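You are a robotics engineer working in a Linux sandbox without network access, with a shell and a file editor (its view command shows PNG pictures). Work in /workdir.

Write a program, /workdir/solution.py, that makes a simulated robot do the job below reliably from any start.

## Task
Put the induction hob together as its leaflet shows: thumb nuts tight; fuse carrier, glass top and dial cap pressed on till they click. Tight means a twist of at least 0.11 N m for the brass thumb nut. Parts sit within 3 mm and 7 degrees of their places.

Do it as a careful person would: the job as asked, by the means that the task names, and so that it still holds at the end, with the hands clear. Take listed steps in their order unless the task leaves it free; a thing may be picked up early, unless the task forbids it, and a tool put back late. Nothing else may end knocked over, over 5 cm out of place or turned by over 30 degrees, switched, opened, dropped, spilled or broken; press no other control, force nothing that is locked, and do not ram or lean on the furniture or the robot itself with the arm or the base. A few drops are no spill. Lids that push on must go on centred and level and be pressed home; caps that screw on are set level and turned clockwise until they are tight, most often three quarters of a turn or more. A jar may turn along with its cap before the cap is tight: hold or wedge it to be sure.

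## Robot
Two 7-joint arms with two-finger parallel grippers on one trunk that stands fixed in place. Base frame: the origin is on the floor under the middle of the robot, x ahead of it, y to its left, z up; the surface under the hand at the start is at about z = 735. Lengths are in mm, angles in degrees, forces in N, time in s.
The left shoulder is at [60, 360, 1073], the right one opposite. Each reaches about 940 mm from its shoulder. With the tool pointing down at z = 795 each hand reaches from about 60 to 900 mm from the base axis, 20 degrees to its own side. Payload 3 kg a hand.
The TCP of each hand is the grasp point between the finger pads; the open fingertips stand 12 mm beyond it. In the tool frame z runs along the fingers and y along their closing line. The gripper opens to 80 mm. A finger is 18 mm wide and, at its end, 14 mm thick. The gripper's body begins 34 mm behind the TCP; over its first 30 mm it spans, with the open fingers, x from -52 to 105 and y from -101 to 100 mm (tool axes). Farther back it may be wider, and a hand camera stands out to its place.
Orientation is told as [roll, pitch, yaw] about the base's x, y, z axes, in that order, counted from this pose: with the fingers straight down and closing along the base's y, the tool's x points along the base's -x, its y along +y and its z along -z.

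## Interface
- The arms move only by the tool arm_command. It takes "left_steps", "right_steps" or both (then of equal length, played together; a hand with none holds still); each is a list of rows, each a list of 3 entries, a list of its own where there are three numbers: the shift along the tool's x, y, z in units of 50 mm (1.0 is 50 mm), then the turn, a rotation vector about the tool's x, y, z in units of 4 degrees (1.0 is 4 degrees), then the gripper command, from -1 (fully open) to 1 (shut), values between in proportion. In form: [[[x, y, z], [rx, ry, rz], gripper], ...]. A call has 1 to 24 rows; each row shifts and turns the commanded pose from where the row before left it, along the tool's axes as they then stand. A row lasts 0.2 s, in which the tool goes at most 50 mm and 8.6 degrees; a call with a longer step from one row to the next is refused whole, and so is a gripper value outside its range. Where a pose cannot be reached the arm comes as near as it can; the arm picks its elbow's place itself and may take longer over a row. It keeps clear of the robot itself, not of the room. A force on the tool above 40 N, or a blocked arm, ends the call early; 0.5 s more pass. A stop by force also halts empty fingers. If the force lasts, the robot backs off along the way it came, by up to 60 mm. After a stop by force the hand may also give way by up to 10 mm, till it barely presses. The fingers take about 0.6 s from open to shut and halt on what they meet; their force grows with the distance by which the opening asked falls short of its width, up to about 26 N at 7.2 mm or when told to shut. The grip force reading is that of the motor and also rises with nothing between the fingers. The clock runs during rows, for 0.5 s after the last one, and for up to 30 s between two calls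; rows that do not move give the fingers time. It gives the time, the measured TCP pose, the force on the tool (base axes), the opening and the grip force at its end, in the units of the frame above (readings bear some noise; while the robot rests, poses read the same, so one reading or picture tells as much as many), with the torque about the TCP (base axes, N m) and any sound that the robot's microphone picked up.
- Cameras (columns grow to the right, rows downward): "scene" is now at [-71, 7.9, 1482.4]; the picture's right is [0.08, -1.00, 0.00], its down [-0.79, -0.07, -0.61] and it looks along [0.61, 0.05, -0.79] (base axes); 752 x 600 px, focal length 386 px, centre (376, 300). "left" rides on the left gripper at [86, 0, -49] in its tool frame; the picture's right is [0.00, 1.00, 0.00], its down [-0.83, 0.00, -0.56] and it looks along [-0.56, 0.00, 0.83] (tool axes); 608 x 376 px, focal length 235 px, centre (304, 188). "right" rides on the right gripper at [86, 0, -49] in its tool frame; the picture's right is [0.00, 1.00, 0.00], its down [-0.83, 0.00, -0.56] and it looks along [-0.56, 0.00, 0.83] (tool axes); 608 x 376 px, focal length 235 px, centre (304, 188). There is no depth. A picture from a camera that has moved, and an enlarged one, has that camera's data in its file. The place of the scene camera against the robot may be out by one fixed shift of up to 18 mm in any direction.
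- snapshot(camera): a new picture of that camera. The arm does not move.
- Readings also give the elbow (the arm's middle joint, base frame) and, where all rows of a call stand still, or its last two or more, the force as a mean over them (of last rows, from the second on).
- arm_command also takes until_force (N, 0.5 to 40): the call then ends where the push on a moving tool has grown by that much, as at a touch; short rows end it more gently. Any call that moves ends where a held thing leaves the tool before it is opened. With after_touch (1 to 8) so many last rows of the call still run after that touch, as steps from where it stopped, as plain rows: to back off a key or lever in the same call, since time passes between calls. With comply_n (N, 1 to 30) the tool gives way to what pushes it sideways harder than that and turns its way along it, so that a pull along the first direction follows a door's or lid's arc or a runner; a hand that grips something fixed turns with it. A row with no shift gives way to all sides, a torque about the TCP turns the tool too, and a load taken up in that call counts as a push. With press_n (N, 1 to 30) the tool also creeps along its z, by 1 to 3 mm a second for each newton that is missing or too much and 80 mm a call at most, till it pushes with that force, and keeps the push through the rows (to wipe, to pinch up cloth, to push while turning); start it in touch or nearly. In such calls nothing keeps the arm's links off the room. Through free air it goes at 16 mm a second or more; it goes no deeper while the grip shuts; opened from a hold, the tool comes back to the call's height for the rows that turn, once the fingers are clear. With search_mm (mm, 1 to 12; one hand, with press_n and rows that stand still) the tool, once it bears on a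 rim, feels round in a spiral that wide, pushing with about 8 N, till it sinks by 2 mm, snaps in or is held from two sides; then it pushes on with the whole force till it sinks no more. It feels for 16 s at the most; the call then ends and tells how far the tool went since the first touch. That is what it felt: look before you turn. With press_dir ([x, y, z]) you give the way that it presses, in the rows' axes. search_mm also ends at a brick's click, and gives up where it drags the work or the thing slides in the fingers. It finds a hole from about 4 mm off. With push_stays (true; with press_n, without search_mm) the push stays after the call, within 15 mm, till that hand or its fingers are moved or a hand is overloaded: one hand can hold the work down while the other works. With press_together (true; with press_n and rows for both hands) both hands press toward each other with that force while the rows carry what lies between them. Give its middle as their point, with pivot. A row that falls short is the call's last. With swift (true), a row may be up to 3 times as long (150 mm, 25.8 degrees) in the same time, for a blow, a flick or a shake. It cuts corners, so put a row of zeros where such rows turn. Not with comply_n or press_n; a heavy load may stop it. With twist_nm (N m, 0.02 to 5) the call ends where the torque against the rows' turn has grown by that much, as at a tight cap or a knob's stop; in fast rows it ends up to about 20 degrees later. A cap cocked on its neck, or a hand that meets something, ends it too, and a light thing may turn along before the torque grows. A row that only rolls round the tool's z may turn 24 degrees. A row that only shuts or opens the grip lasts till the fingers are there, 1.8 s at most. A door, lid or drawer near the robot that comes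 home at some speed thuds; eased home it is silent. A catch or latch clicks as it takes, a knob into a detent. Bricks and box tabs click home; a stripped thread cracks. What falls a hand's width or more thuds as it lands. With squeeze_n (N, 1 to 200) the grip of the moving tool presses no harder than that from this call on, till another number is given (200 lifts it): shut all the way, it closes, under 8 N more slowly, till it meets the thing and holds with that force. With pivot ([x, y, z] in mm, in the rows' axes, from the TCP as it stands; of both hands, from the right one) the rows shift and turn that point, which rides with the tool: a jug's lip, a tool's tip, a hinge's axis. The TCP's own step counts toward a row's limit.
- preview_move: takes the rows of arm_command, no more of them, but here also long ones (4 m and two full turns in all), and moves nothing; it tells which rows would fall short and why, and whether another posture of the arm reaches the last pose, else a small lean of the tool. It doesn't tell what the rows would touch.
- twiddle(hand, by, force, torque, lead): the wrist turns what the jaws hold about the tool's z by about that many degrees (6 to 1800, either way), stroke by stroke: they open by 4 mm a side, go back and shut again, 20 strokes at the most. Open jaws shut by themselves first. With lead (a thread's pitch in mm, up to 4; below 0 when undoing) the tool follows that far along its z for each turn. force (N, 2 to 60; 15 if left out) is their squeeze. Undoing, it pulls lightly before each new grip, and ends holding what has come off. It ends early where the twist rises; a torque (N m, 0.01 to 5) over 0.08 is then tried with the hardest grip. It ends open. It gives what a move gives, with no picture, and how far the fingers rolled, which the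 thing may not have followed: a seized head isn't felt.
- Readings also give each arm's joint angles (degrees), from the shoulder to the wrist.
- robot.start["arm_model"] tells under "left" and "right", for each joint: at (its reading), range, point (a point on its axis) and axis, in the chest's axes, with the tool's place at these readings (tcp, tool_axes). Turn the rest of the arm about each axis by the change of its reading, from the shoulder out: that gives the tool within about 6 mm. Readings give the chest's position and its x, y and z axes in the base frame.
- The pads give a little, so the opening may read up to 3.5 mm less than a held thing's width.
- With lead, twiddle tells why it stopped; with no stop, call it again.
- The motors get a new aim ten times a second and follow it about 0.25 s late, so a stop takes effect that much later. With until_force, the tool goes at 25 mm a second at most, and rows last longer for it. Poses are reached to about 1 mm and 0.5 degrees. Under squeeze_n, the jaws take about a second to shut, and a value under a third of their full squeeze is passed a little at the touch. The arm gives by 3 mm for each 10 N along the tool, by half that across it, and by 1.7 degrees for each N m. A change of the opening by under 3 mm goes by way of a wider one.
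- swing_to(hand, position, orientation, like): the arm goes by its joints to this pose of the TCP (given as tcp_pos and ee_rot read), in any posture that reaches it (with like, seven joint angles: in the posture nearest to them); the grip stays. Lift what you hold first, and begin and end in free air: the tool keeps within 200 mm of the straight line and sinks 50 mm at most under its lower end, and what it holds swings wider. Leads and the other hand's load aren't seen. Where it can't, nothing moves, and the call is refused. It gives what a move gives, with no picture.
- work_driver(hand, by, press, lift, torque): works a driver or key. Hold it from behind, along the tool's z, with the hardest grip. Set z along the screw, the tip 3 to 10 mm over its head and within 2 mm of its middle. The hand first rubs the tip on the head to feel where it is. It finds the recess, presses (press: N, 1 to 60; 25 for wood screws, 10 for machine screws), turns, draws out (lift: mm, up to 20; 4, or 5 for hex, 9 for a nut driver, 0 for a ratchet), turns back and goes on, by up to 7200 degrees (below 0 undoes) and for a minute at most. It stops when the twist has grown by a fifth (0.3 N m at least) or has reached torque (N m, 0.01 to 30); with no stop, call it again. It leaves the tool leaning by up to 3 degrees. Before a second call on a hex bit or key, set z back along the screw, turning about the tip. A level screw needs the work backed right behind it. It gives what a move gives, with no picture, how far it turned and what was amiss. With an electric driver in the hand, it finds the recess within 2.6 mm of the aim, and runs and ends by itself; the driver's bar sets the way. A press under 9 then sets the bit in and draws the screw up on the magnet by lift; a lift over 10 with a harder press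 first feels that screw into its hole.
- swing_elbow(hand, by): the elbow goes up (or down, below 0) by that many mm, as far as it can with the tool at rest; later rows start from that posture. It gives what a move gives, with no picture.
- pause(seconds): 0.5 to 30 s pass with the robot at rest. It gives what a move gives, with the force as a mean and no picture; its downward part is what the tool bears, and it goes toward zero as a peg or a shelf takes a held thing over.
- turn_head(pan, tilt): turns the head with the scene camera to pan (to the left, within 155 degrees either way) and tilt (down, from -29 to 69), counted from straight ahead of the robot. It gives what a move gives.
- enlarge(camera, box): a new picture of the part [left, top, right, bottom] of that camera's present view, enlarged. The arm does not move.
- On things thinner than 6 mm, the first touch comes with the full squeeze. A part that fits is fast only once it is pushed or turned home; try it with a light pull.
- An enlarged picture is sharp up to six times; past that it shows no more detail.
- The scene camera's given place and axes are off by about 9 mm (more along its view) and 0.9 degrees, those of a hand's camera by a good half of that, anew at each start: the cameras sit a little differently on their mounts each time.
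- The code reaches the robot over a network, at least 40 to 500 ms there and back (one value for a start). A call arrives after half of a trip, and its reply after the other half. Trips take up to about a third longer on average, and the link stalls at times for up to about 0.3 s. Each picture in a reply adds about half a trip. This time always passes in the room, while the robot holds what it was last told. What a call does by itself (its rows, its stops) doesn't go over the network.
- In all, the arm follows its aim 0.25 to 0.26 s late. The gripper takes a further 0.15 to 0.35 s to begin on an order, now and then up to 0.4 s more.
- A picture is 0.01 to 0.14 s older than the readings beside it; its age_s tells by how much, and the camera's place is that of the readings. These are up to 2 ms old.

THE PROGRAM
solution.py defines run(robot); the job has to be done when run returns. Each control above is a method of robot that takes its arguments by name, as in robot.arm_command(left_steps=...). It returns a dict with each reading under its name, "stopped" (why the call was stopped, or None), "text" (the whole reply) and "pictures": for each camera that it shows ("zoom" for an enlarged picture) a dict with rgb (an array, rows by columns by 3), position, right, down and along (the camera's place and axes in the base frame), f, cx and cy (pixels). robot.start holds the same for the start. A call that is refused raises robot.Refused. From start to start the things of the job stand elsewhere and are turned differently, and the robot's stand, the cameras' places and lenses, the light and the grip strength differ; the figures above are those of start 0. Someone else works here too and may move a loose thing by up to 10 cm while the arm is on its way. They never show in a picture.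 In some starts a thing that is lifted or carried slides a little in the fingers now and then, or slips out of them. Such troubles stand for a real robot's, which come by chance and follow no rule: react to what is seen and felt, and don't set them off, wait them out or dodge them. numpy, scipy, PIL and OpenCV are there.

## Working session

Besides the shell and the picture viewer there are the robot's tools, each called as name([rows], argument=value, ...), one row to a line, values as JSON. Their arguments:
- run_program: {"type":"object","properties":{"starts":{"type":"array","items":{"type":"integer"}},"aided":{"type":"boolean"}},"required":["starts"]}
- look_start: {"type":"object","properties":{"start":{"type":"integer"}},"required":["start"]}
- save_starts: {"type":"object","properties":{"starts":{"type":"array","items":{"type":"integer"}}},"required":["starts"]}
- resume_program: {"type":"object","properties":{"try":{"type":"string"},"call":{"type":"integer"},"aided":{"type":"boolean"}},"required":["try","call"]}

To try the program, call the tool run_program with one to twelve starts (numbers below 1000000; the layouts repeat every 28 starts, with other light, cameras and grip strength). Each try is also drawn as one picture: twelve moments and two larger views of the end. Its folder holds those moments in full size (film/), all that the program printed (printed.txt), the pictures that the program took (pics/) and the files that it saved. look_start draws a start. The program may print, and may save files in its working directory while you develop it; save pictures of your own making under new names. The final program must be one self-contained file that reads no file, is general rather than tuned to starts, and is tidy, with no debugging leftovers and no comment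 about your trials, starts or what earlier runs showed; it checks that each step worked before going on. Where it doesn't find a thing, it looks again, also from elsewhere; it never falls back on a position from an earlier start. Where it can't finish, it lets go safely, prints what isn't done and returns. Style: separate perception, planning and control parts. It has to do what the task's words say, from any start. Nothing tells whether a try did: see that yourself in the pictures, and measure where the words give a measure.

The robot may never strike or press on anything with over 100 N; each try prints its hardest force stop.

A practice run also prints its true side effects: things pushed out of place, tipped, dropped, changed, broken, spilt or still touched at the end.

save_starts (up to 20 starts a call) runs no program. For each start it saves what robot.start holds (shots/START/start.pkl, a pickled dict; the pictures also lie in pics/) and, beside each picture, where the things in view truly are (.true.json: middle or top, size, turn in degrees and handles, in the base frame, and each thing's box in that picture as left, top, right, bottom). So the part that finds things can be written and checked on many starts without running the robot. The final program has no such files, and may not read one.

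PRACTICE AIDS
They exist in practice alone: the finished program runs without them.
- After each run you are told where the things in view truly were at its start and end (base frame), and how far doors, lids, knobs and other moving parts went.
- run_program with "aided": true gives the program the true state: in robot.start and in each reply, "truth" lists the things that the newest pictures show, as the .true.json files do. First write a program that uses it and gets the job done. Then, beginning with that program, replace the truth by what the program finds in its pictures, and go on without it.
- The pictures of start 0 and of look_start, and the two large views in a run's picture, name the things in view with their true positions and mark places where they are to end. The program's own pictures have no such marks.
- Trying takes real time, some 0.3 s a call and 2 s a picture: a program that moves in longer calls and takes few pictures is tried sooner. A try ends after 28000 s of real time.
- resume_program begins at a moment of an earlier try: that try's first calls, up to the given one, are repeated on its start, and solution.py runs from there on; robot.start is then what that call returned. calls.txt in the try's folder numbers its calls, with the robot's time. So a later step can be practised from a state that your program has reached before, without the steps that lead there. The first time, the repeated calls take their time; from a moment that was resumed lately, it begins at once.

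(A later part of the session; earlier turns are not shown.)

```bash
cd /workdir && cat src/h_plan.py src/g_relief.py
```

```text
@dataclass(eq=False)
class Grip:
    """A tool pose in the frame of the thing that it holds.

    A thin thing may be met askew: the fingers turn it into line as they shut.
    """
    tool: np.ndarray
    handle: Handle
    skew: float = 0.0
    cost: float = 0.0

    @property
    def lean(self):
        return round(180 - tilt_of(self.tool))

    @property
    def entry(self):
        """The tool's pose before the fingers shut."""
        middle = pose_of((self.handle.x, self.handle.y, 0))
        return middle @ flat_pose(0, 0, 0, self.skew) @ inverse(middle) @ self.tool

    def opening(self, margin, skewed=True):
        skew = np.radians(abs(self.skew) * skewed)
        return min(80.0, self.handle.width / np.cos(skew) + 28 * np.tan(skew) + 2 * margin)


PAD = np.array([(x, 0, z) for x in spaced(-9, 9, 1) for z in spaced(-6, 12.2, 1)])


@functools.lru_cache(maxsize=None)
def grips_of(kind):
    """All grips on a thing's handles, with the tool leaning about its closing line; the best first."""
    found = []
    for rank, handle in enumerate(HANDLES[kind]):
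        bearings = range(0, 360, 30) if handle.closing is None else (handle.closing, handle.closing + 180)
        skews = (0, 22, -22, 44, -44) if handle.width < 5 and kind != "base" else (0,)
        for closing, lean, skew in itertools.product(bearings, (0, 10, -10, 19, -19, 28, -28, 38, 47), skews):
            rotation = turn("z", closing - 90) @ turn("y", lean) @ TOOL_DOWN
            pad = PAD @ rotation.T
            height = handle.tips - pad[:, 2].min() + 0.5
            middle = pad[pad[:, 2] + height < handle.top].mean(0)
            cost = 0.25 * rank + abs(lean) / (30 if handle.closing is not None else 18) + abs(skew) / 15
            grip = Grip(pose_of((handle.x - middle[0], handle.y - middle[1], height), rotation), handle, skew, cost)
            if SHAPES[kind].gap(apply(grip.entry, hand_points(round(grip.opening(2))))).min() > 0:
                found.append(grip)
    return sorted(found, key=lambda grip: grip.cost)


def holds_of(reaches, kind, lean=90):
    """Each arm with each grip on a thing, the best grips first."""
    return [(reach, grip) for grip in grips_of(kind) if grip.lean <= lean for reach in reaches]


def taking(reach, grip, pose, relief):
    """The cost of taking a thing, and the opening to come with; None where it is not possible."""
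    for margin, cost in ((6, 0), (3, 0.4)):
        found = stance(reach, pose @ grip.entry, grip.opening(margin), relief)
        if found:
            return found.cost + cost, grip.opening(margin)
    return None


def setting(reach, grip, goals, relief):
    """The cost of setting a thing down at the easiest of the goals, and that goal; None where it is not possible."""
    options = []
    for goal in goals:
        found = stance(reach, raised(goal, grip.handle.short) @ grip.tool, grip.opening(2, False), relief)
        if found:
            middle, eye = apply(goal, (grip.handle.x, grip.handle.y, grip.handle.tips)), apply(found.tool, CAMERA_IN_TOOL[:3, 3])
            blind = relief.headroom(np.linspace(middle, eye + 20 * UP, 60)[5:], 1) < 0
            options.append((found.cost + 0.8 * blind, goal))
    return min(options, key=lambda option: option[0], default=None)


def can_take(holds, pose, relief):
    return any(taking(reach, grip, pose, relief) for reach, grip in holds)


@dataclass
class Carry:
    """One hand takes a thing with one grip and sets it down at a goal."""
    reach: Reach
    grip: Grip
    goal: np.ndarray
    cost: float


def plan_carry(holds, pose, goals, relief, later=None):
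    """The cheapest carry from a pose (None for a thing in hand) to one of the goals; later is the relief there."""
    best = None
    for reach, grip in holds:
        if best and grip.cost + 0.4 > best.cost:
            break
        taken = (0.0,) if pose is None else taking(reach, grip, pose, relief)
        there = taken and setting(reach, grip, goals, later or relief)
        if there and (best is None or grip.cost + taken[0] + there[0] < best.cost):
            best = Carry(reach, grip, there[1], grip.cost + taken[0] + there[0])
    return best


def onward(holds, goals, relief):
    """The best of the holds with which a thing can be set down at one of the goals."""
    return list(itertools.islice((hold for hold in holds if setting(*hold, goals, relief)), 30))


def slides():
    """Ways in which a load may have slid and turned between the pads, the likeliest first."""
    ways = ((0, 2.5, 0), (0, 5.5, 0), (3, 0, 0), (3, 3.5, 0), (0, -3, 0), (0, 8.5, 0), (3, 7, 0), (6, 2, 0),
            (0, 1, 10), (0, 5, 10), (0, 2, 22), (0, 6, 22))
    return [pose_of((sign * x, 0, z), turn("y", sign * tilt)) for x, z, tilt in ways for sign in (1, -1)[:1 + bool(x or tilt)]]


def misses():
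    """Offsets with which to try a seat, should the part not go in where it was seen."""
    return [0 * UP] * 2 + [heading(angle) for angle in range(45, 360, 90)]


def plan_press(reaches, body, relief, present=None):
    """An arm and a pose at which its shut fingers touch the top of a thing; None if there is none."""
    handle = HANDLES[body.kind][0]
    point, options = apply(body.pose, (handle.x, handle.y, handle.top)), []
    for reach, roll, lean in itertools.product(reaches, range(0, 360, 30), (0, 12, 24)):
        outward = bearing(point - reach.shoulder)
        rotation = turn("z", outward) @ turn("y", -lean) @ turn("z", yaw_of(body.pose) + roll - outward) @ TOOL_DOWN
        tips = np.array(list(itertools.product((-9, 9), (-14, 14), (12.2,)))) @ rotation.T
        tool = pose_of(point - tips[tips[:, 2] < tips[:, 2].min() + 1].mean(0), rotation)
        found = stance(reach, raised(tool, 3 + body.shape.radius * np.radians(tilt_of(body.pose))), 0, relief)
        if found:
            away = 0 if present is None else distance(tool, present) / 200 + angle_between(tool, present) / 200
            options.append((found.cost + lean / 10 + away, reach, tool))
    return min(options, key=lambda option: option[0])[1:] if options else None


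def free_poses(hull, relief, yaws, price):
    """Poses on the table at which a hull has room, with unlike ones first by their price and their room."""
    table = relief.table
    spots = table.grid(12, 20)
    clear = cv2.distanceTransform(np.uint8(relief.tenths <= 0), cv2.DIST_L2, 5)
    hull = hull[ConvexHull(hull[:, :2]).vertices] * (1, 1, 0)
    rim = np.linspace(hull, np.roll(hull, 1, 0), 1 + 48 // len(hull), endpoint=False).reshape(-1, 3)
    foot = np.vstack([rim, 0.8 * rim, 0.6 * rim, 0.35 * rim[::2], 0 * rim[:1]])
    rooms = []
    for yaw in yaws:
        points = spots[:, None] + foot @ turn("z", yaw).T
        cells = np.clip(np.round(apply(relief.to_cells, points)[..., :2]).astype(int), 0, np.subtract(clear.shape, 1))
        rooms.append(np.minimum(clear[cells[..., 0], cells[..., 1]], 2 * table.inset(points)).min(1))
    rooms = np.array(rooms)
    costs = np.where(rooms > 8, 30 / np.maximum(rooms, 1) + price(spots), np.inf)
    given = [[] for _ in yaws]
    for row, column in zip(*np.unravel_index(np.argsort(costs, axis=None), costs.shape)):
        if costs[row, column] == np.inf:
            return
        if all(np.linalg.norm(spots[column] - other) > 35 for other in given[row]):
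            given[row].append(spots[column])
            yield flat_pose(*spots[column], yaws[row])


def spans_of(reaches, spots):
    return np.array([np.linalg.norm((spots - reach.shoulder)[:, :2], axis=1) for reach in reaches])


def plan_staging(kind, holds, pose, relief, later, onward, attitude=np.eye(3)):
    """A carry to a free place on the table from where one of the onward holds can take the thing."""
    if pose is not None:
        holds = list(itertools.islice((hold for hold in holds if taking(*hold, pose, relief)), 10))

    def price(spots):
        spans = [spans_of({reach for reach, _ in group}, spots).min(0) for group in (holds, onward)]
        return sum(np.maximum(np.abs(span - 560) - 140, 0) / 60 for span in spans) + 40 / later.table.inset(spots).clip(1)

    lying, carries = pose_of((0, 0, -(SHAPES[kind].hull @ attitude[2]).min()), attitude), []
    yaws = range(0, 360, 90 if SYMMETRY.get(kind) == 0 and attitude[2, 2] == 1 else 30)
    places = free_poses(apply(lying, SHAPES[kind].hull), later, yaws, price) if holds and onward else ()
    for count, place in enumerate(itertools.islice(places, 400)):
        goal = place @ lying
        carry = plan_carry(holds, pose, [goal], relief, later)
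        after = carry and plan_carry(onward, goal, [goal], later)
        if after:
            carries.append((carry.cost + after.cost + count / 60, carry))
        if len(carries) > 7:
            break
    return min(carries, key=lambda item: item[0], default=(0, None))[1]


@functools.lru_cache(maxsize=None)
def clamping_faces(kind, axis):
    """Where the pads can bear when they close along one of a part's axes.

    Gives a frame with its y along that axis, a grid across it, and for each pair of faces their two heights
    and a map: 1 where both bear, and far below 0 where something stands in the way.
    """
    shape, frame, pairs = SHAPES[kind], np.roll(np.eye(3), axis - 1, 0), []
    grid = np.stack(np.meshgrid(*(np.arange(v.min() - 28, v.max() + 28, 0.5) for v in (shape.hull @ frame).T[::2]), indexing="ij"), -1)

    def gap(height):
        return shape.gap(np.insert(grid, 1, height, -1) @ frame.T)

    for low, high in {(round(c[:, axis].min(), 1), round(c[:, axis].max(), 1)) for c in (shape.hull, shape.bulk[0].corners)}:
        if high - low < 74:
            in_way = np.min([gap(y) for y in (low - 2, low - 8, high + 2, high + 8)], 0) < 1.5
            pairs.append((low, high, (np.maximum(gap(low + 0.25), gap(high - 0.25)) < 0) - 1000 * in_way))
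    return frame, grid, pairs


@functools.lru_cache(maxsize=None)
def turning_grips(kind, before, after):
    """Grips on a part that keep the hand off the table whichever of two of its directions points up."""
    shape, ups, found = SHAPES[kind], np.array([before, after]), []
    for axis in np.flatnonzero(np.abs(ups).max(0) < 0.15):
        frame, grid, pairs = clamping_faces(kind, axis)
        spots = grid[32:-32:3, 32:-32:3].reshape(-1, 2)
        for (low, high, face), side, angle in itertools.product(pairs, (0, 180), range(0, 360, 5)):
            rotation, hand = frame @ turn("y", angle) @ turn("z", side), hand_points(round(high - low + 6))
            places = np.insert(spots, 1, (low + high) / 2, 1) @ frame.T
            sunk = (hand @ rotation.T @ ups.T - 0.04 * np.abs(hand[:, :1])).min(0) - (shape.hull @ ups.T).min(0)
            clear = np.all(places @ ups.T + sunk > 1.2, 1) & np.all(ups @ rotation[:, 2] < -0.4)
            cells = np.round((spots[clear, None] + (PAD @ rotation.T @ frame)[:, ::2] - grid[0, 0]) / 0.5).astype(int)
            shares = face[cells[..., 0], cells[..., 1]].sum(1) / np.clip((face > 0).sum() / 4, 1, 250)
            if shares.max(initial=0) > 0.25:
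                best = (np.minimum(shares, 1) - np.linalg.norm(places[clear] - shape.centre, axis=1) / 100).argmax()
                tool, cost = pose_of(places[clear][best], rotation), 0.5 / min(shares[best], 1) + 2 + (ups @ rotation[:, 2]).sum()
                if shares[best] > 0.2 and shape.gap(apply(tool, hand)).min() > 1:
                    found.append(Grip(tool, Handle(0, 0, shape.centre[2], shape.high[2], high - low), 0, cost))
    return sorted(found, key=lambda grip: grip.cost)


@functools.lru_cache(maxsize=None)
def turnings(kind, before, goes):
    """The first goes that set a tipped part upright within so many: the grips for each, and the attitude to let go in.

    The part may be let go while it still leans, if it then falls the right way.
    """
    found = []
    for after in resting_ups(kind):
        angle = np.degrees(np.arccos(np.clip(np.dot(unit(before), unit(after)), -1, 1)))
        if 20 < angle < 125 and (after[2] > 0.75 or (goes > 1 and turnings(kind, after, goes - 1))):
            axis = unit(np.cross(after, before))
            for share in (0, 0.3, 0.5, 0.7):
                short = share * min(steadiness(kind, after, np.cross(unit(after), axis)), angle)
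                up = from_rotvec(np.radians(short) * axis) @ unit(after)
                grips = turning_grips(kind, before, tuple(up.round(3)))
                found += [(grips[0].cost + short / 40 + share, grips, attitude_of(up))] if grips else []
    return [option[1:] for option in sorted(found, key=lambda option: option[0])]


def plan_righting(reaches, body, relief):
    """A carry that turns a tipped part nearer to upright, or else brings it to where that can be done."""
    def holds(grips):
        return [(reach, grip) for grip in grips for reach in reaches]

    up = nearest_up(body.kind, body.pose)
    options = next(filter(None, (turnings(body.kind, up, goes) for goes in (1, 2, 3))), [])
    plans = [(holds(grips), holds(grips), attitude) for grips, attitude in options]
    plans += [(holds(turning_grips(body.kind, up, up)), holds(grips), attitude_of(unit(up))) for grips, _ in options[:2]]
    return next(filter(None, (plan_staging(body.kind, now, body.pose, relief, relief, then, attitude)
                              for now, then, attitude in plans)), None)


def plan_stand(reaches, base, glass, relief):
    """A free place on the table to which both hands can carry the base, and where glass and cap can be put on."""
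    seats = {seat.kind: seat for seat in LEAFLET}
    caps, bare = holds_of(reaches, "cap", 0)[:8], Relief(relief.table, [body for body in relief.bodies if body.kind != "glass"])
    corners = np.array([(1, 1, 0), (1, -1, 0), (-1, 1, 0), (-1, -1, 0)]) * SHAPES["glass"].high

    def price(spots):
        spans = spans_of(reaches, spots)
        return (np.maximum(spans - 600, 0).sum(0) / 60 + np.maximum(420 - spans, 0).sum(0) / 40
                + np.linalg.norm((spots - glass[:3, 3])[:, :2], axis=1) / 300)

    def within_reach(goal):
        left, right = spans_of(reaches, apply(goal, corners))
        return np.maximum(left, right[::-1]).min() < 880

    plans = []
    yaws = yaw_of(glass) + np.array([0, -15, 15, -30, 30, -45, 45, -65, 65, -90, 90])
    for count, goal in enumerate(filter(within_reach, free_poses(SHAPES["glass"].hull, relief, yaws, price))):
        on_top = goal @ seats["glass"].pose
        first = plan_cradles(reaches, "base", [base, goal], relief)
        second = first and plan_cradles(reaches, "glass", [glass, on_top], bare)
        if second and plan_carry(caps, None, seats["cap"].poses(on_top), relief):
            plans.append((first[0] + second[0] + count / 40 + abs(wrap(yaw_of(goal) - yaw_of(glass))) / 60, goal))
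        if len(plans) > 5 or count > (20 if plans else 80):
            break
    return min(plans, key=lambda plan: plan[0], default=(0, None))[1]


def glass_on_rest(rest, shift, relief):
    """The pose of the glass when it is set down that far along its rest; one end may come to lie on the base."""
    half, bars = SHAPES["glass"].high, SHAPES["rest"].high
    corners = np.array([(1, 1, 0), (1, -1, 0), (-1, -1, 0), (-1, 1, 0)]) * (half - 1)
    rim = np.linspace(corners, np.roll(corners, 1, 0), 200).reshape(-1, 3)
    hinge = rest @ pose_of((-np.sign(shift) * bars[0], 0, bars[2]))
    for tilt in np.arange(0, 6, 0.2):
        pose = hinge @ pose_of(rotation=turn("y", -np.sign(shift) * tilt)) @ inverse(hinge) @ rest @ pose_of((shift, 0, bars[2]))
        if relief.headroom(apply(pose, rim), 0) > -0.8:
            return pose
    return None


def plan_view(reach, point, far, relief, present, facing=None, slant=0.0, lowest=0.0):
    """A stance from which the hand's camera, about that far away, has the point in the middle of its view."""
    outward, options = bearing(point - reach.shoulder), []
    for back, roll, lean in itertools.product((0, 14, 28, 42), range(0, 360, 30), (14, 24, 34)):
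        sight = turn("z", outward) @ turn("y", -back)
        rotation = sight @ turn("z", roll) @ turn("y", lean) @ TOOL_DOWN
        tool = pose_of(point + far * sight[:, 2] - rotation @ CAMERA_IN_TOOL[:3, 3], rotation)
        turned = abs(wrap(roll - facing)) / 25 if facing is not None else angle_between(tool, present) / 150
        options.append((abs(back - slant) / 12 + (34 - lean) / 40 + turned, raised(tool, max(0.0, lowest - tool[2, 3]))))
    best = None
    for cost, tool in sorted(options, key=lambda option: option[0]):
        if best and cost > best.cost:
            break
        eye = apply(tool, CAMERA_IN_TOOL[:3, 3])
        if relief.headroom(apply(tool, hand_points(80)), 14) < 25:
            continue
        found = stance(reach, tool, 80, relief)
        if found and found.posture.slack > 6:
            found.cost += cost + 3 * any(b.hides(point[None], eye)[0] for b in relief.bodies if b.shape.radius > 150)
            best = found if best is None or found.cost < best.cost else best
    return best


def plan_route(reach, start, joints, goal, points, relief, level=False):
    """Up, round the shoulder and down again, as low as the points that ride with the tool allow.

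    Gives the poses, the posture over the goal, and whether the arm can follow the poses between.
    """
    floors = [relief.headroom(apply(pose, points), 14) for pose in (start, goal)]
    if distance(start, goal) < 60 and angle_between(start, goal) < 20 and min(floors) > 8:
        return [goal], reach.solve(goal), True
    for height in np.arange(min(start[2, 3], goal[2, 3]), relief.table.z + 460, 12):
        first, last = (raised(pose, max(0.0, height - pose[2, 3])) for pose in (start, goal))
        posture = reach.solve(last) if min(relief.headroom(apply(p, points), 14) for p in (first, last)) > 14 else None
        if posture is None:
            continue
        arc = reach.arc(first, joints, last, posture.joints, level)
        if all(relief.headroom(apply(pose, points), 14) > 14 for pose in arc):
            postures = [(pose, reach.solve(pose)) for pose in arc[::2]]
            if all(relief.headroom(arm_points(*pair), 14) > 0 for pair in postures if pair[1]):
                return [first, *arc, goal], posture, all(pair[1] for pair in postures)
    return None


class Relief:
    """A height map of the table and all that stands on it, with copies grown by the safety margins.

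    What lies round the table is not known: the hands stay high there, and never pass its far edge.
    Cover is the height up to which things not yet seen may stand on it.
    """
    MARGINS = (1, 3, 6, 14)
    OVERHANG = 160

    def __init__(self, table, bodies, cover=0.0):
        self.table, self.bodies = table, list(bodies)
        half = table.half + self.OVERHANG + 20
        self.to_cells = pose_of((*half, 0)) @ inverse(table.pose)
        self.tenths = np.full(np.int32(2 * half), 20000, np.int16)
        self._fill(table.outline(200, far=-5), table.z + max(cover, 110))
        self._fill(table.outline(self.OVERHANG, far=-5), table.z + cover)
        for top, points in sorted((prism for body in bodies for prism in self._prisms(body)), key=lambda p: p[0]):
            self._fill(points, top)
        self._grown = {0: self.tenths}

    @staticmethod
    def _prisms(body):
        for solid in body.shape.bulk:
            corners = apply(body.pose, solid.corners)
            if np.ptp(corners[:, 2]) < 60 or solid.round:
                yield corners[:, 2].max(), corners
            else:
                points = apply(body.pose, np.vstack([solid.corners, solid.edges(2.0)[0]]))
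                for z in np.arange(corners[:, 2].min(), corners[:, 2].max(), 4):
                    yield z + 4, points[np.abs(points[:, 2] - z - 2) < 3.5]

    def _fill(self, points, top):
        fill(self.tenths, apply(self.to_cells, points)[:, 1::-1], round(10 * (top - self.table.z)))

    def height(self, points, margin):
        if margin not in self._grown:
            kernel = cv2.getStructuringElement(cv2.MORPH_ELLIPSE if margin < 8 else cv2.MORPH_RECT, (2 * margin + 1,) * 2)
            self._grown[margin] = cv2.dilate(self.tenths, kernel)
        cells = np.clip(np.round(apply(self.to_cells, points)[..., :2]).astype(int), 0, np.subtract(self.tenths.shape, 1))
        return self.table.z + self._grown[margin][cells[..., 0], cells[..., 1]] / 10

    def headroom(self, points, margin):
        return float((points[:, 2] - self.height(points, margin)).min())

    def room(self, points, below=0.5):
        """The widest margin that the points keep to all sides; 0 where they would touch."""
        kept = 0
        for margin in self.MARGINS:
            if self.headroom(points, margin) < below:
                break
            kept = margin
        return kept


def arm_points(tool, posture, rolled=0):
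    """Points under the wrist and the forearm, which bulges along the wrist's axis; the wrist may be rolled round the tool."""
    wrist = apply(tool @ flat_pose(0, 0, 0, rolled) @ inverse(tool), posture.wrist)
    flange, bulge = apply(tool, (0, 0, -150)), 80 * unit(np.cross(tool[:3, 2], wrist - tool[:3, 3]))
    forearm = np.linspace(wrist, posture.elbow, 6)
    centres = np.vstack([flange, apply(tool, (0, 0, -207)), forearm, forearm[:2] + bulge, forearm[:2] - bulge])
    ball = np.array([heading(a) * np.cos(dip) - np.sin(dip) * UP for a in range(0, 360, 30) for dip in (0, 0.8)] + [-UP])
    return (centres[:, None] + 62 * ball).reshape(-1, 3)


@dataclass
class Stance:
    """A hand at a pose that it reaches without touching anything, and what that costs in risk."""
    tool: np.ndarray
    posture: Posture
    cost: float


def stance(reach, tool, opening, relief):
    """Judges a pose of a hand, for which the arm may pick a somewhat other posture; None where it is not possible."""
    span = reach.span(tool[:3, 3])
    if not 285 < span < 915 or any(distance(tool, bar) < 50 and angle_between(tool, bar) < 25 for bar in reach.barred):
        return None
    room = relief.room(apply(tool, hand_points(round(opening))))
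    posture = reach.solve(tool) if room else None
    if posture is None or posture.slack < 2:
        return None
    planned, *others = (relief.headroom(arm_points(tool, posture, rolled), 14) for rolled in (0, -22, 22))
    if planned < 0 or min(others) < -22:
        return None
    return Stance(tool, posture, posture.strain + 2.0 / room + max(0.0, 340 - span) / 30 + max(0.0, 15 - min(others)) / 25)


def arms_apart(one, other):
    lines = [np.vstack([np.linspace(s.tool[:3, 3], s.posture.wrist, 4), np.linspace(s.posture.wrist, s.posture.elbow, 6)])
             for s in (one, other)]
    return np.linalg.norm(lines[0][:, None] - lines[1], axis=-1).min() > 190


CRADLE_OPENING = 50
RIMS = {"glass": 31.0, "base": 44.0}


def cradle(half, corner, rotation, height):
    """The tool's pose, in a box's frame, at which its open pads straddle a corner down to that height."""
    pads = sorted((np.array(list(itertools.product((-9, 9), (side * CRADLE_OPENING / 2,), (-6.2, 11.8)))) @ rotation.T
                   for side in (1, -1)), key=lambda pad: -corner[0] * pad[:, 0].mean())
    x, y = (corner[k] * (half[k] - (corner[k] * pads[k][:, k]).min()) for k in (0, 1))
    tips = [pads[k][(corner[k] * pads[k][:, k] + 0.01 * pads[k][:, 2]).argmin(), 2] for k in (0, 1)]
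    return pose_of((x, y, height - np.mean(tips)), rotation)


def plan_cradles(reaches, kind, poses, relief):
    """The cheapest two grips, at opposite corners, that hold the glass or the base at all the poses: (cost, grips) or None."""
    half, rim = SHAPES[kind].high, RIMS[kind]

    def options(reach, corner):
        corners = [apply(pose, np.multiply(corner + (0,), half)) for pose in poses]
        farthest = int(np.argmax([reach.span(point) for point in corners]))
        if reach.span(corners[farthest]) > 895:
            return None
        outward = bearing(corners[farthest] - reach.shoulder) - yaw_of(poses[farthest])
        inward = bearing(corner) + 180
        found = []
        ways = (outward, outward + wrap(inward - outward) / 2)
        for depth, camera, lean, towards in itertools.product((20, 11.5), (0, 180), (0, 9, 18, 27), ways):
            cost = lean / 25 + camera / 120 + (20 - depth) / 10
            if any(option[0] < cost + 0.4 for option in found):
                continue
            off = np.radians(towards - inward)
            if (lean == 0 and towards != outward) or lean * abs(np.sin(off)) > 15 or lean * np.cos(off) < -7:
                continue
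            leaning = turn("z", towards) @ turn("y", -lean) @ turn("z", -towards)
            grip = cradle(half, corner, leaning @ turn("z", inward + camera) @ TOOL_DOWN, rim - depth)
            stances = []
            for pose in poses:
                stances.append(stance(reach, shifted(pose @ grip, -6 * pose[:3, :3] @ heading(inward)), CRADLE_OPENING, relief))
                if stances[-1] is None or reach.solve(pose @ grip) is None:
                    break
            else:
                if np.ptp([s.posture.joints[6] for s in stances]) < 170:
                    found.append((max(s.cost for s in stances) + cost, grip, stances))
        return min(found, key=lambda option: option[0], default=None)

    plans = []
    for corner in itertools.product((1, -1), repeat=2):
        left = options(reaches[0], corner)
        right = left and options(reaches[1], (-corner[0], -corner[1]))
        if right and all(map(arms_apart, left[2], right[2])):
            plans.append((left[0] + right[0], (left[1], right[1])))
    return min(plans, key=lambda plan: plan[0], default=None)
```

```bash
cd /workdir && cat src/e_find.py src/e_scene.py
```

```text
# ======================================================================================
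# Perception: finding the table and the things on it by colour and silhouette
# ======================================================================================

@dataclass(eq=False)
class Table:
    """The table top: a rectangle whose x axis points away from the robot."""
    pose: np.ndarray
    half: np.ndarray

    @property
    def z(self):
        return self.pose[2, 3]

    def outline(self, margin=0.0, far=None):
        x, y = self.half + margin
        back = x if far is None else self.half[0] + far
        return apply(self.pose, [(-x, -y, 0), (back, -y, 0), (back, y, 0), (-x, y, 0)])

    def inset(self, points):
        """How far each point lies inside the table's edge."""
        return (self.half - np.abs(apply(inverse(self.pose), points)[..., :2])).min(-1)

    def grid(self, step, inset=0.0):
        xs, ys = (spaced(inset - half, half - inset, step) for half in self.half)
        return apply(self.pose, [(x, y, 0) for x in xs for y in ys])


# Mean and spread of each tone's log(red / green), log(blue / green) and log(green), less the table's.
TONES = {"table": ((0, 0, -0.15), (0.022, 0.035, 0.45)),
         "dark": ((0.09, 0.15, -1.35), (0.08, 0.10, 0.42)), "glass": ((0.13, 0.15, -0.8), (0.05, 0.07, 0.8)),
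         "grey": ((0.09, 0.17, -0.38), (0.035, 0.05, 0.36)), "metal": ((0.14, 0.11, -0.15), (0.04, 0.05, 0.42)),
         "white": ((0.14, 0.10, 0.15), (0.04, 0.05, 0.25)), "print": ((0.15, 0.10, -0.1), (0.05, 0.07, 0.7)),
         "brass": ((0.27, -0.5, -0.25), (0.09, 0.26, 0.45)), "yellow": ((0.31, -0.55, -0.05), (0.06, 0.25, 0.3)),
         "copper": ((0.9, -0.4, -1.25), (0.28, 0.25, 0.5)), "red": ((0.72, 0.06, -0.8), (0.26, 0.09, 0.45)),
         "glint": ((0.13, -0.18, 0.5), (0.06, 0.13, 0.2)),
         "green": ((-0.85, -0.43, -0.15), (0.32, 0.15, 0.3)), "wood": ((0.38, -0.22, -0.15), (0.08, 0.12, 0.42))}
LABELS = {tone: index for index, tone in enumerate([*TONES, "hole"])}


def colours(rgb):
    red, green, blue = cv2.split(np.log(cv2.GaussianBlur(rgb, (0, 0), 0.6).astype(np.float32) + 10))
    return cv2.merge([red - green, blue - green, green])


def table_colour(picture, within=None):
    """The colour of the table: the greenest of the large, even areas (within the mask, if one is given)."""
    colour = colours(picture.rgb)
    rough = cv2.morphologyEx(colour, cv2.MORPH_GRADIENT, np.ones((5, 5)))
    even = (rough[..., 2] < 0.15) & (colour[..., 2] > 3.9) & (True if within is None else within)
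    values = colour[even]
    if len(values) < 200:
        return None
    counts, *edges = np.histogram2d(values[:, 0], values[:, 1], 100, [(-0.5, 0.5)] * 2)
    counts = ndimage.gaussian_filter(counts, 1.2)
    peaks = np.argwhere((counts == ndimage.maximum_filter(counts, 7)) & (counts > 0.04 * counts.max()))
    hue = min(edges[0][peaks] + 0.005, key=lambda peak: peak[0] + 0.3 * peak[1])
    return np.median(values[np.abs(values[:, :2] - hue).max(1) < 0.03], axis=0)


def likeness(colour, tone):
    """From 0 to 1: how well each pixel, less the table's colour, suits the tone."""
    mean, spread = (np.float32(v) for v in TONES[tone])
    off = (colour - mean) / spread
    like = 1 / (1 + (np.einsum("ijk,ijk->ij", off, off) / 7) ** 2)
    return np.maximum(like, likeness(colour, "glint")) if tone == "brass" else like


def find_table(pictures, z, within=None):
    """The least rectangle round what the pictures show of the table's colour."""
    points = []
    for picture in pictures:
        area = None if within is None else area_of(picture, within.outline(60))
        colour = table_colour(picture, area)
        if colour is None:
            continue
        mask = (likeness(colours(picture.rgb) - colour, "table") > 0.4) & (True if area is None else area)
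        mask = cv2.morphologyEx(mask.astype(np.uint8), cv2.MORPH_OPEN, np.ones((5, 5)))
        _, labels, stats, _ = cv2.connectedComponentsWithStats(mask)
        pixels = np.argwhere((mask > 0) & (stats[labels, cv2.CC_STAT_AREA] > 700))[::3, ::-1]
        points.append(picture.on_plane(pixels, z)[:, :2])
    centre, size, angle = cv2.minAreaRect(np.vstack(points).astype(np.float32))
    quarter = max(range(4), key=lambda k: heading(angle + 90 * k)[:2] @ centre)
    return Table(flat_pose(*centre, z, angle + 90 * quarter), np.roll(size, quarter) / 2)


def area_of(picture, corners):
    """The pixels that show a flat polygon."""
    mask = np.zeros(picture.rgb.shape[:2], np.uint8)
    rim = np.linspace(corners, np.roll(corners, 1, 0), 30).reshape(-1, 3)
    rim = rim[apply(inverse(picture.pose), rim)[:, 2] > 20]
    if len(rim):
        fill(mask, picture.project(rim).clip(-9e3, 9e3), 1)
    return mask > 0


def fill(image, pixels, value):
    cv2.fillConvexPoly(image, cv2.convexHull((pixels * 8 + 0.5).astype(np.int32)), value, shift=3)


def paint(image, picture, bodies, corner=(0, 0), shrink=1):
    """Draws the tones of the bodies into a picture of labels, the lowest solids first."""
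    solids = []
    for body in bodies:
        points = apply(body.pose, body.shape.corners)
        pixels = picture.project(points) / shrink - corner
        for solid, part in zip(body.shape.solids, body.shape.parts):
            top = solid.pose[:3, 3] + np.sign(body.pose[2, 2]) * (solid.half[2] + 0.1 * solid.flat) * UP
            solids.append((body.pose[2, 3] + top[2] * body.pose[2, 2] if abs(body.pose[2, 2]) > 0.7
                           else points[part, 2].max(), pixels[part], solid.tone))
    for _, pixels, tone in sorted(solids, key=lambda solid: solid[0]):
        fill(image, pixels - 0.5 * unit(pixels - pixels.mean(0)), LABELS[tone])
    return image


class Evidence:
    """What the colours of one picture say, given the table and the bodies that are already known."""

    def __init__(self, picture, table, known=()):
        self.picture = picture
        self.hidden = cv2.dilate(paint(np.zeros(picture.rgb.shape[:2], np.uint8), picture, picture.screens),
                                 np.ones((7, 7))) > 0
        self.on_table = area_of(picture, table.outline(-3)) & ~self.hidden
        bare = self.on_table & (paint(np.zeros(self.hidden.shape, np.uint8), picture, known) == 0)
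        colour = table_colour(picture, bare)
        if colour is not None and (bare.mean() > 0.1 or picture.mount.table is None):
            picture.mount.table = colour
        self.colour = colours(picture.rgb) - (picture.mount.table if picture.mount.table is not None else (0, 0, 5))
        plain = cv2.morphologyEx(np.uint8((likeness(self.colour, "table") > 0.6) & self.on_table), cv2.MORPH_OPEN, np.ones((5, 5)))
        border = self.on_table & ~area_of(picture, table.outline(-25))
        if plain.any():
            fill(plain, np.argwhere(plain)[:, ::-1], 1)
        self.on_table &= ~border | (plain > 0)
        self.explain(known)

    def explain(self, known):
        labels = paint(np.zeros(self.hidden.shape, np.uint8), self.picture, known)
        explained = np.where(self.on_table | (labels > 0), 0, 0.6).astype(np.float32)
        for tone, label in LABELS.items():
            near = cv2.dilate((labels == label).astype(np.uint8), np.ones((3, 3))) > 0
            if near.any():
                explained = np.maximum(explained, near * likeness(self.colour, tone if tone in TONES else "dark"))
        self.odd, self.layers = np.where(self.hidden, 0, 1 - explained), {}

    def layer(self, tone, shrink=1):
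        """For each pixel: how much better a thing of this tone would explain it; for no tone, how odd it is."""
        if (tone, shrink) not in self.layers:
            if shrink > 1:
                layer = cv2.blur(self.layer(tone), (shrink, shrink))[::shrink, ::shrink].copy()
            elif tone is None:
                layer = self.odd
            else:
                like = likeness(self.colour, tone)
                layer = np.where(self.hidden, 0, like * self.odd - (1 - like) * (1 - 0.8 * self.odd))
            self.layers[tone, shrink] = layer
        return self.layers[tone, shrink]

    def size(self, shape, point):
        """About how many pixels a shape spans at a point."""
        depth = max(apply(inverse(self.picture.pose), point)[2], 20)
        return np.sqrt(np.prod((shape.high - shape.low)[:2])) * self.picture.focal / depth

    def match(self, bodies, reach):
        """Slides each silhouette by up to a share of its radius: its best score, at most 1, and the body there."""
        shape, middle = bodies[0].shape, self.picture.project(bodies[0].centre)
        size = self.size(shape, bodies[0].centre)
        shrink = int(np.ceil(size / 30))
        reach = int(reach * shape.radius / np.sqrt(np.prod((shape.high - shape.low)[:2])) * size / shrink) + 1
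        hulls = self.picture.project(np.vstack([apply(body.pose, shape.hull) for body in bodies]))
        side = fft.next_fast_len(int(2 * (min(np.abs(hulls - middle).max() / shrink, 80) + reach + 4)), real=True)
        corner = np.round(middle / shrink - side / 2)
        window = np.float32([[1, 0, -corner[0]], [0, 1, -corner[1]]])
        spectra = fft.rfft2([cv2.warpAffine(self.layer(tone, shrink), window, (side, side), flags=cv2.INTER_NEAREST)
                             for tone in [None, *shape.tones]])
        found = []
        for body in bodies:
            labels = paint(np.zeros((side, side), np.uint8), self.picture, [body], corner, shrink)
            inside = np.sign(labels)
            ring = cv2.dilate(inside, np.ones((7, 7))) - cv2.dilate(inside, np.ones((3, 3)))
            weights = np.float32([ring * (-0.5 * inside.sum() / max(ring.sum(), 1)), *(labels == LABELS[t] for t in shape.tones)])
            scores = fft.irfft2((spectra * fft.rfft2(weights).conj()).sum(0), (side, side)) / max(inside.sum(), 1)
            _, score, _, at = cv2.minMaxLoc(np.roll(scores, (reach, reach), (0, 1))[:2 * reach + 1, :2 * reach + 1])
            moved = self.picture.on_plane(middle + shrink * np.subtract(at, reach), body.centre[2])
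            found.append((score, Body(body.kind, shifted(body.pose, moved - self.picture.on_plane(middle, body.centre[2])))))
        return found

    def spots(self, shape, z):
        """Points at the height z near which the colours suit the shape, each with its promise."""
        size = self.size(shape, self.picture.on_plane(np.array(self.hidden.shape[::-1]) / 2, z))
        shrink = int(np.ceil(size / 16))
        suits = np.max([self.layer(tone, shrink) for tone in shape.tones], axis=0).clip(0)
        suits = cv2.GaussianBlur(suits, (0, 0), size / shrink / 3) - 0.6 * cv2.GaussianBlur(suits, (0, 0), size / shrink)
        suits *= cv2.dilate(np.uint8(self.on_table), np.ones((9, 9)))[::shrink, ::shrink]
        peaks = np.argwhere((suits > 0.1) & (suits == cv2.dilate(suits, np.ones((11, 11)))))
        return [(suits[row, column], self.picture.on_plane((shrink * column, shrink * row), z)) for row, column in peaks]

    def clarity(self, points, known):
        """How well the picture shows the points: unhidden, large, and from above."""
        way = self.picture.eye - points.mean(0)
        sharp = min(3.0, self.picture.focal / np.linalg.norm(way))
        return self.picture.shows(points, known).mean() ** 2 * unit(way)[2] ** 2 * sharp ** 0.5


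def resting(kind, attitude, spot, yaw):
    """The pose of a thing that lies in the given attitude with its middle over the spot."""
    shape, rotation = SHAPES[kind], turn("z", yaw) @ attitude
    middle = rotation @ shape.centre
    return pose_of(spot - np.array([middle[0], middle[1], (shape.hull @ rotation[2]).min()]), rotation)


def guesses(kind, evidences, known, floor, attitudes):
    """Scored bodies whose silhouettes suit the pictures; floor gives the height on which a thing lies at a point."""
    shape, spots, found = SHAPES[kind], [], []
    for evidence in evidences:
        for promise, spot in evidence.spots(shape, floor(None) + shape.centre[2]):
            spot = evidence.picture.on_plane(evidence.picture.project(spot), floor(spot) + shape.centre[2])
            round_it = spot + [0.7 * shape.radius * heading(angle) + shape.centre[2] * UP for angle in range(0, 360, 45)]
            spots.append((promise * evidence.clarity(round_it, known), evidence, spot - shape.centre[2] * UP))
    taken = []
    for promise, evidence, spot in sorted(spots, key=lambda item: -item[0]):
        repeats = sum(np.linalg.norm(spot - other) < shape.radius for other in taken)
        if repeats > 1 or len(taken) > 1200 / max(shape.radius, 70) or promise < 0.02:
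            continue
        taken.append(spot)
        tried = evidence.match([Body(kind, resting(kind, attitude, spot, yaw))
                                for attitude in attitudes for yaw in yaws(kind, attitude)], 0.9)
        best = max(score for score, _ in tried)
        found += [item for item in tried if item[0] > max(0.12, best - 0.1)]
    return found


def yaws(kind, attitude):
    period = SYMMETRY.get(kind, 360) if abs(attitude[2, 2]) > 0.99 else 360
    shape = SHAPES[kind]
    slender = np.divide(*np.sort((shape.high - shape.low)[:2]))
    return spaced(0, period, np.clip(min(600 / shape.radius, 36 * slender), 5.5, 20))


def distinct(scored, most):
    """The best of the scored bodies, without near repeats."""
    kept = []
    for _, body in sorted(scored, key=lambda item: -item[0]):
        if len(kept) < most and not any(alike(body, other, 0.4 * body.shape.radius, 25) for other in kept):
            kept.append(body)
    return kept


def alike(one, other, near, turned):
    if np.linalg.norm(one.centre - other.centre) > near or one.pose[:3, 2] @ other.pose[:3, 2] < 0.97:
        return False
    period = SYMMETRY.get(one.kind, 360)
    return period == 0 or abs(wrap(yaw_of(inverse(one.pose) @ other.pose), period)) < turned


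def merit(body, evidences, known, belief=LYING):
    """Fits a guessed body to the pictures that show it best, and rates it from 0 to 1."""
    points = body.cloud[::len(body.shape.cloud) // 40]
    ranked = sorted(((evidence.clarity(points, known), k) for k, evidence in enumerate(evidences)), reverse=True)
    chosen = [evidences[k] for value, k in ranked[:2] if value >= 0.5 * ranked[0][0]]
    span = np.clip(body.shape.radius / 10, 3, 16)
    borne = fit({body: belief}, [e.picture for e in chosen], known, np.geomspace(span, 1, 3 + int(span / 6)))[body].borne
    return max(0.0, np.mean([evidence.match([body], 0)[0][0] for evidence in chosen])) ** 0.5 * borne


def overlap(one, other):
    """The share of one body that lies in the other."""
    if np.linalg.norm(one.centre - other.centre) > one.shape.radius + other.shape.radius:
        return 0.0
    return float((other.shape.gap(apply(inverse(other.pose) @ one.pose, one.shape.skin[::3])) < 1.0).mean())


def recognise(wanted, evidences, known, floor, attitudes=attitudes, least=0.3):
    """Finds as many of the wanted kinds as the pictures show, the surest first: {body: merit}."""
    for evidence in evidences:
        evidence.explain(known)
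    rated = []
    for kind, fallen in itertools.product(sorted(set(wanted)), (False, True)):
        ways = [attitude for attitude in attitudes(kind) if tipped(attitude) == fallen]
        scored = guesses(kind, evidences, known, floor, ways) if ways else []
        rated += [((0.87 if fallen else 1) * merit(body, evidences, known), body)
                  for body in distinct(scored, 3 + 2 * wanted.count(kind))]
        for evidence in evidences:
            evidence.layers.clear()
    found = {}
    for rating, body in sorted(rated, key=lambda item: -item[0] * item[1].shape.radius ** 0.15):
        free = all(max(overlap(body, other), overlap(other, body)) < 0.2 for other in found)
        if rating > least and free and [b.kind for b in found].count(body.kind) < wanted.count(body.kind):
            found[body] = rating
    return found


def crossing(evidences, points):
    """Where the lines of sight to a point in each of two pictures come nearest, and by how much they miss each other."""
    eyes = np.array([evidence.picture.eye for evidence in evidences])
    ways = np.array(points) - eyes
    ends = eyes + np.linalg.lstsq(ways.T * (1, -1), eyes[1] - eyes[0], rcond=None)[0][:, None] * ways
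    return ends.mean(0), np.linalg.norm(ends[0] - ends[1])


def all_attitudes(kind):
    """Rotations spread evenly over all that a thing can have."""
    heights = np.linspace(1, -1, 70)
    ups = [np.sqrt(1 - z * z) * heading(137.5 * k) + z * UP for k, z in enumerate(heights)]
    return [attitude_of(up).T @ turn("z", yaw) for up in ups for yaw in spaced(0, SYMMETRY.get(kind, 360), 20)]


def recognise_propped(kind, evidences, known, table):
    """Finds a part that has fallen on others, at any height and in any attitude, in two pictures: {body: merit}."""
    shape, rated = SHAPES[kind], []
    for evidence in evidences:
        evidence.explain(known)
    pairs = itertools.product(*(evidence.spots(shape, table.z + 60) for evidence in evidences))
    places = [(min(a, b), *crossing(evidences, (p, q))) for (a, p), (b, q) in pairs]
    places = [place for place in places if place[2] < 3 + 0.4 * shape.radius and -20 < place[1][2] - table.z < 170]
    for _, middle, _ in sorted(places, key=lambda place: -place[0])[:2]:
        bodies = [Body(kind, pose_of(middle - rotation @ shape.centre, rotation)) for rotation in all_attitudes(kind)]
        scored = []
        for (a, one), (b, other) in zip(*(evidence.match(bodies, 0.4) for evidence in evidences)):
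            one.pose = shifted(one.pose, crossing(evidences, (one.centre, other.centre))[0] - one.centre)
            scored.append((a + b, one))
        rated += [(merit(body, evidences, known, PROPPED), body) for body in distinct(scored, 12)]
    best = max(rated, key=lambda item: item[0], default=None)
    variants = [Body(kind, best[1].pose @ change) for change in [np.eye(4), *lookalikes(kind)]] if best else []
    return {body: merit(body, evidences, known, PROPPED) for body in variants}


def find_leaflet(evidences, table):
    """Places the leaflet so that all views see print on it, and some view sees past its rim."""
    sheet, foot = (solid.pose for solid in SHAPES["leaflet"].solids)

    def probes(out):
        rim = [apply(sheet, [(x, 0, -149 - out) for x in spaced(-210, 210, 50)])]
        for side in (210 + out, -210 - out):
            rim += [apply(sheet, [(side, 0, z) for z in (-130, -90, -40, 30)]), apply(foot, [(side, y, 0) for y in (-60, 0, 60)])]
        return np.maximum(np.vstack(rim), (-np.inf, -np.inf, 0))

    def solidity(points):
        value = np.full(points.shape[:-1], 2.0, np.float32)
        for evidence in evidences:
            layer = np.where(evidence.hidden, 2, evidence.layer("print"))
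            value = np.minimum(value, sample(layer, evidence.picture.project(points), 2))
        return np.where(value > 1, 0, value)

    spots, angles = table.grid(24, 80), np.arange(0, 360, 7.5)
    for margin in (22, 10, 5):
        scores = [solidity(spots[:, None] + probes(-margin) @ turn("z", yaw).T).mean(1)
                  - 0.5 * solidity(spots[:, None] + probes(margin) @ turn("z", yaw).T).mean(1) for yaw in angles]
        row, column = np.unravel_index(np.argmax(scores), np.shape(scores))
        spot, yaw, steps = spots[column], angles[row], np.linspace(-1.2, 1.2, 9) * margin
        spots, angles = spot + [(x, y, 0) for x in steps for y in steps], yaw + steps / 3
    return Body("leaflet", flat_pose(*spot, yaw)) if np.max(scores) > 0.5 else None


def odd_spots(evidences, table, known, step=3):
    """Places over the table where every view shows something that the known bodies do not explain."""
    xs, ys = (np.arange(8 - half, half - 8, step) for half in table.half)
    points = apply(table.pose, np.stack(np.meshgrid(ys, (5.0, 12.0, 20.0), xs), -1)[..., [2, 0, 1]])
    least = np.full(points.shape[:3], 2.0, np.float32)
    for evidence in evidences:
        evidence.explain(known)
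        covered = evidence.hidden | (paint(np.zeros(evidence.hidden.shape, np.uint8), evidence.picture, known) > 0)
        layer = np.where(covered, 2, evidence.layer(None))
        least = np.minimum(least, [sample(layer, pixels, 2) for pixels in evidence.picture.project(points)])
    mask = cv2.morphologyEx(np.uint8(((least > 0.7) & (least <= 1)).any(0)), cv2.MORPH_OPEN, np.ones((2, 2)))
    _, labels, stats, _ = cv2.connectedComponentsWithStats(mask)
    areas = stats[1:, cv2.CC_STAT_AREA] * step ** 2
    return [points[0][labels == k + 1].mean(0) for k in np.argsort(-areas) if areas[k] > 130]


class Scene:
    """What is known of the table and the things on it."""

    def __init__(self, table):
        self.table, self.bodies = table, []
        self.parents = {}  # for each part that has been put on: the thing that it rides on

    def first(self, kind):
        return next((body for body in self.bodies if body.kind == kind), None)

    def loose(self, *kinds):
        """The parts that have not been put on yet; of all kinds if none is given."""
        kinds = kinds or [seat.kind for seat in LEAFLET if seat.kind != "glass"]
        return [body for body in self.bodies if body.kind in kinds and body not in self.parents]

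    def missing(self):
        """The kinds of the parts that have not been found."""
        kinds = ["base"] + [seat.kind for seat in LEAFLET]
        for body in self.bodies:
            if body.kind in kinds:
                kinds.remove(body.kind)
        return kinds

    def family(self, body):
        """A body and all that rides on it."""
        children = [child for child, parent in self.parents.items() if parent is body]
        return [body] + [member for child in children for member in self.family(child)]

    def without(self, *bodies):
        gone = [member for body in bodies for member in self.family(body)]
        return [body for body in self.bodies if body not in gone]

    def move(self, body, pose):
        change = pose @ inverse(body.pose)
        for member in self.family(body):
            member.pose = squared(change @ member.pose)

    def floor(self, point, body=None):
        """The height at which a thing, or the given one, would stand at this point; pegs sink into the rack."""
        decks = {"rack": 3, "glass": 31, "base": 7, "main board": 2, "coil": 8, "key board": 2}
        heights, rest = [self.table.z], self.first("rest")
        if body and body.kind == "glass":
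            return self.table.z + rest.shape.high[2] * (point is None or np.linalg.norm((point - rest.centre)[:2]) < 125)
        for other in self.without(body) if point is not None else ():
            deck = other.shape.bulk[0]
            if other.kind in decks and deck.gap(np.array([*apply(inverse(other.pose), point)[:2], deck.pose[2, 3]])) < 0:
                heights.append(other.pose[2, 3] + decks[other.kind])
        return max(heights)

    def ground(self, body):
        """Sets a thing that is seen about level on the table, the rest or the glass exactly there; whether it is."""
        floor = self.floor(body.centre, body)
        level = tilt_of(body.pose) < (0.6 if body.kind == "glass" else 4) and abs(body.pose[2, 3] - floor) < 3.5
        if not level or (floor > self.table.z and body.kind not in ("base", "glass")):
            return False
        self.move(body, flat_pose(*body.pose[:2, 3], floor, yaw_of(body.pose)))
        return True

    def whole(self, body):
        """One shape for a body and all that rides on it."""
        return Shape([replace(solid, pose=inverse(body.pose) @ member.pose @ solid.pose)
                      for member in self.family(body) for solid in member.shape.solids], body.shape.step)

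    def settle(self, body, floor):
        """Lets a thing that has been released fall into the nearest attitude in which it can rest."""
        up = unit(nearest_up(body.kind, body.pose)) if tipped(body.pose) else UP
        attitude = attitude_of(body.pose[:3, :3] @ up) @ body.pose[:3, :3]
        self.move(body, resting(body.kind, attitude, np.array([*body.centre[:2], floor]), 0))

    def variants(self, body):
        """The other poses in which a thing at rest would look much the same."""
        poses = [body.pose @ change for change in lookalikes(body.kind)]
        if len(attitudes(body.kind)) > 1 and not tipped(body.pose):
            spot = np.array([*body.centre[:2], self.floor(body.centre, body)])
            poses += [resting(body.kind, attitude, spot, yaw_of(body.pose) + half) for attitude in attitudes(body.kind)
                      for half in ((0, 180) if attitude[2, 2] < 1 else (0,))]
        return poses

    def explains(self, point):
        """Whether a known thing is at this point; things may stand in the rack, though."""
        return any(body.shape.gap(apply(inverse(body.pose), point)) < 5 for body in self.bodies if body.kind != "rack")

    def belief(self, body, shift=20.0, turned=20.0):
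        """How far a thing at rest may be from where it is thought to be."""
        tippy = len(attitudes(body.kind)) > 1 or tilt_of(body.pose) > 1
        height = 3.0 if tippy or body.pose[2, 3] > self.table.z + 1 else 0.3
        return Belief((shift, shift, height, *[4.0 if tippy else 0.1] * 2, turned))

    def trial(self, body, pose, pictures, belief, reaches=(3, 1.5, 0.7, 0.4)):
        """Fits a body, starting from a pose: the share of its edges that are borne out, and the pose found."""
        trial = Body(body.kind, pose)
        result = fit({trial: belief}, pictures, [other for other in self.bodies if other is not body], reaches)[trial]
        return result.borne if result.seen > 0.04 else 0.0, trial.pose

    def refit(self, body, pictures, belief, reaches=(3, 1.5, 0.7, 0.4), least=0.42, starts=()):
        """Fits a body anew, also from other starts; it and its riders take the best pose if that is borne out."""
        borne, pose = self.trial(body, body.pose, pictures, belief, reaches)
        for start in starts:
            other = self.trial(body, start, pictures, belief, reaches)
            borne, pose = other if other[0] > borne + 0.02 else (borne, pose)
        if borne > least:
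            self.move(body, pose)
            body.borne = borne
        return borne > least
```

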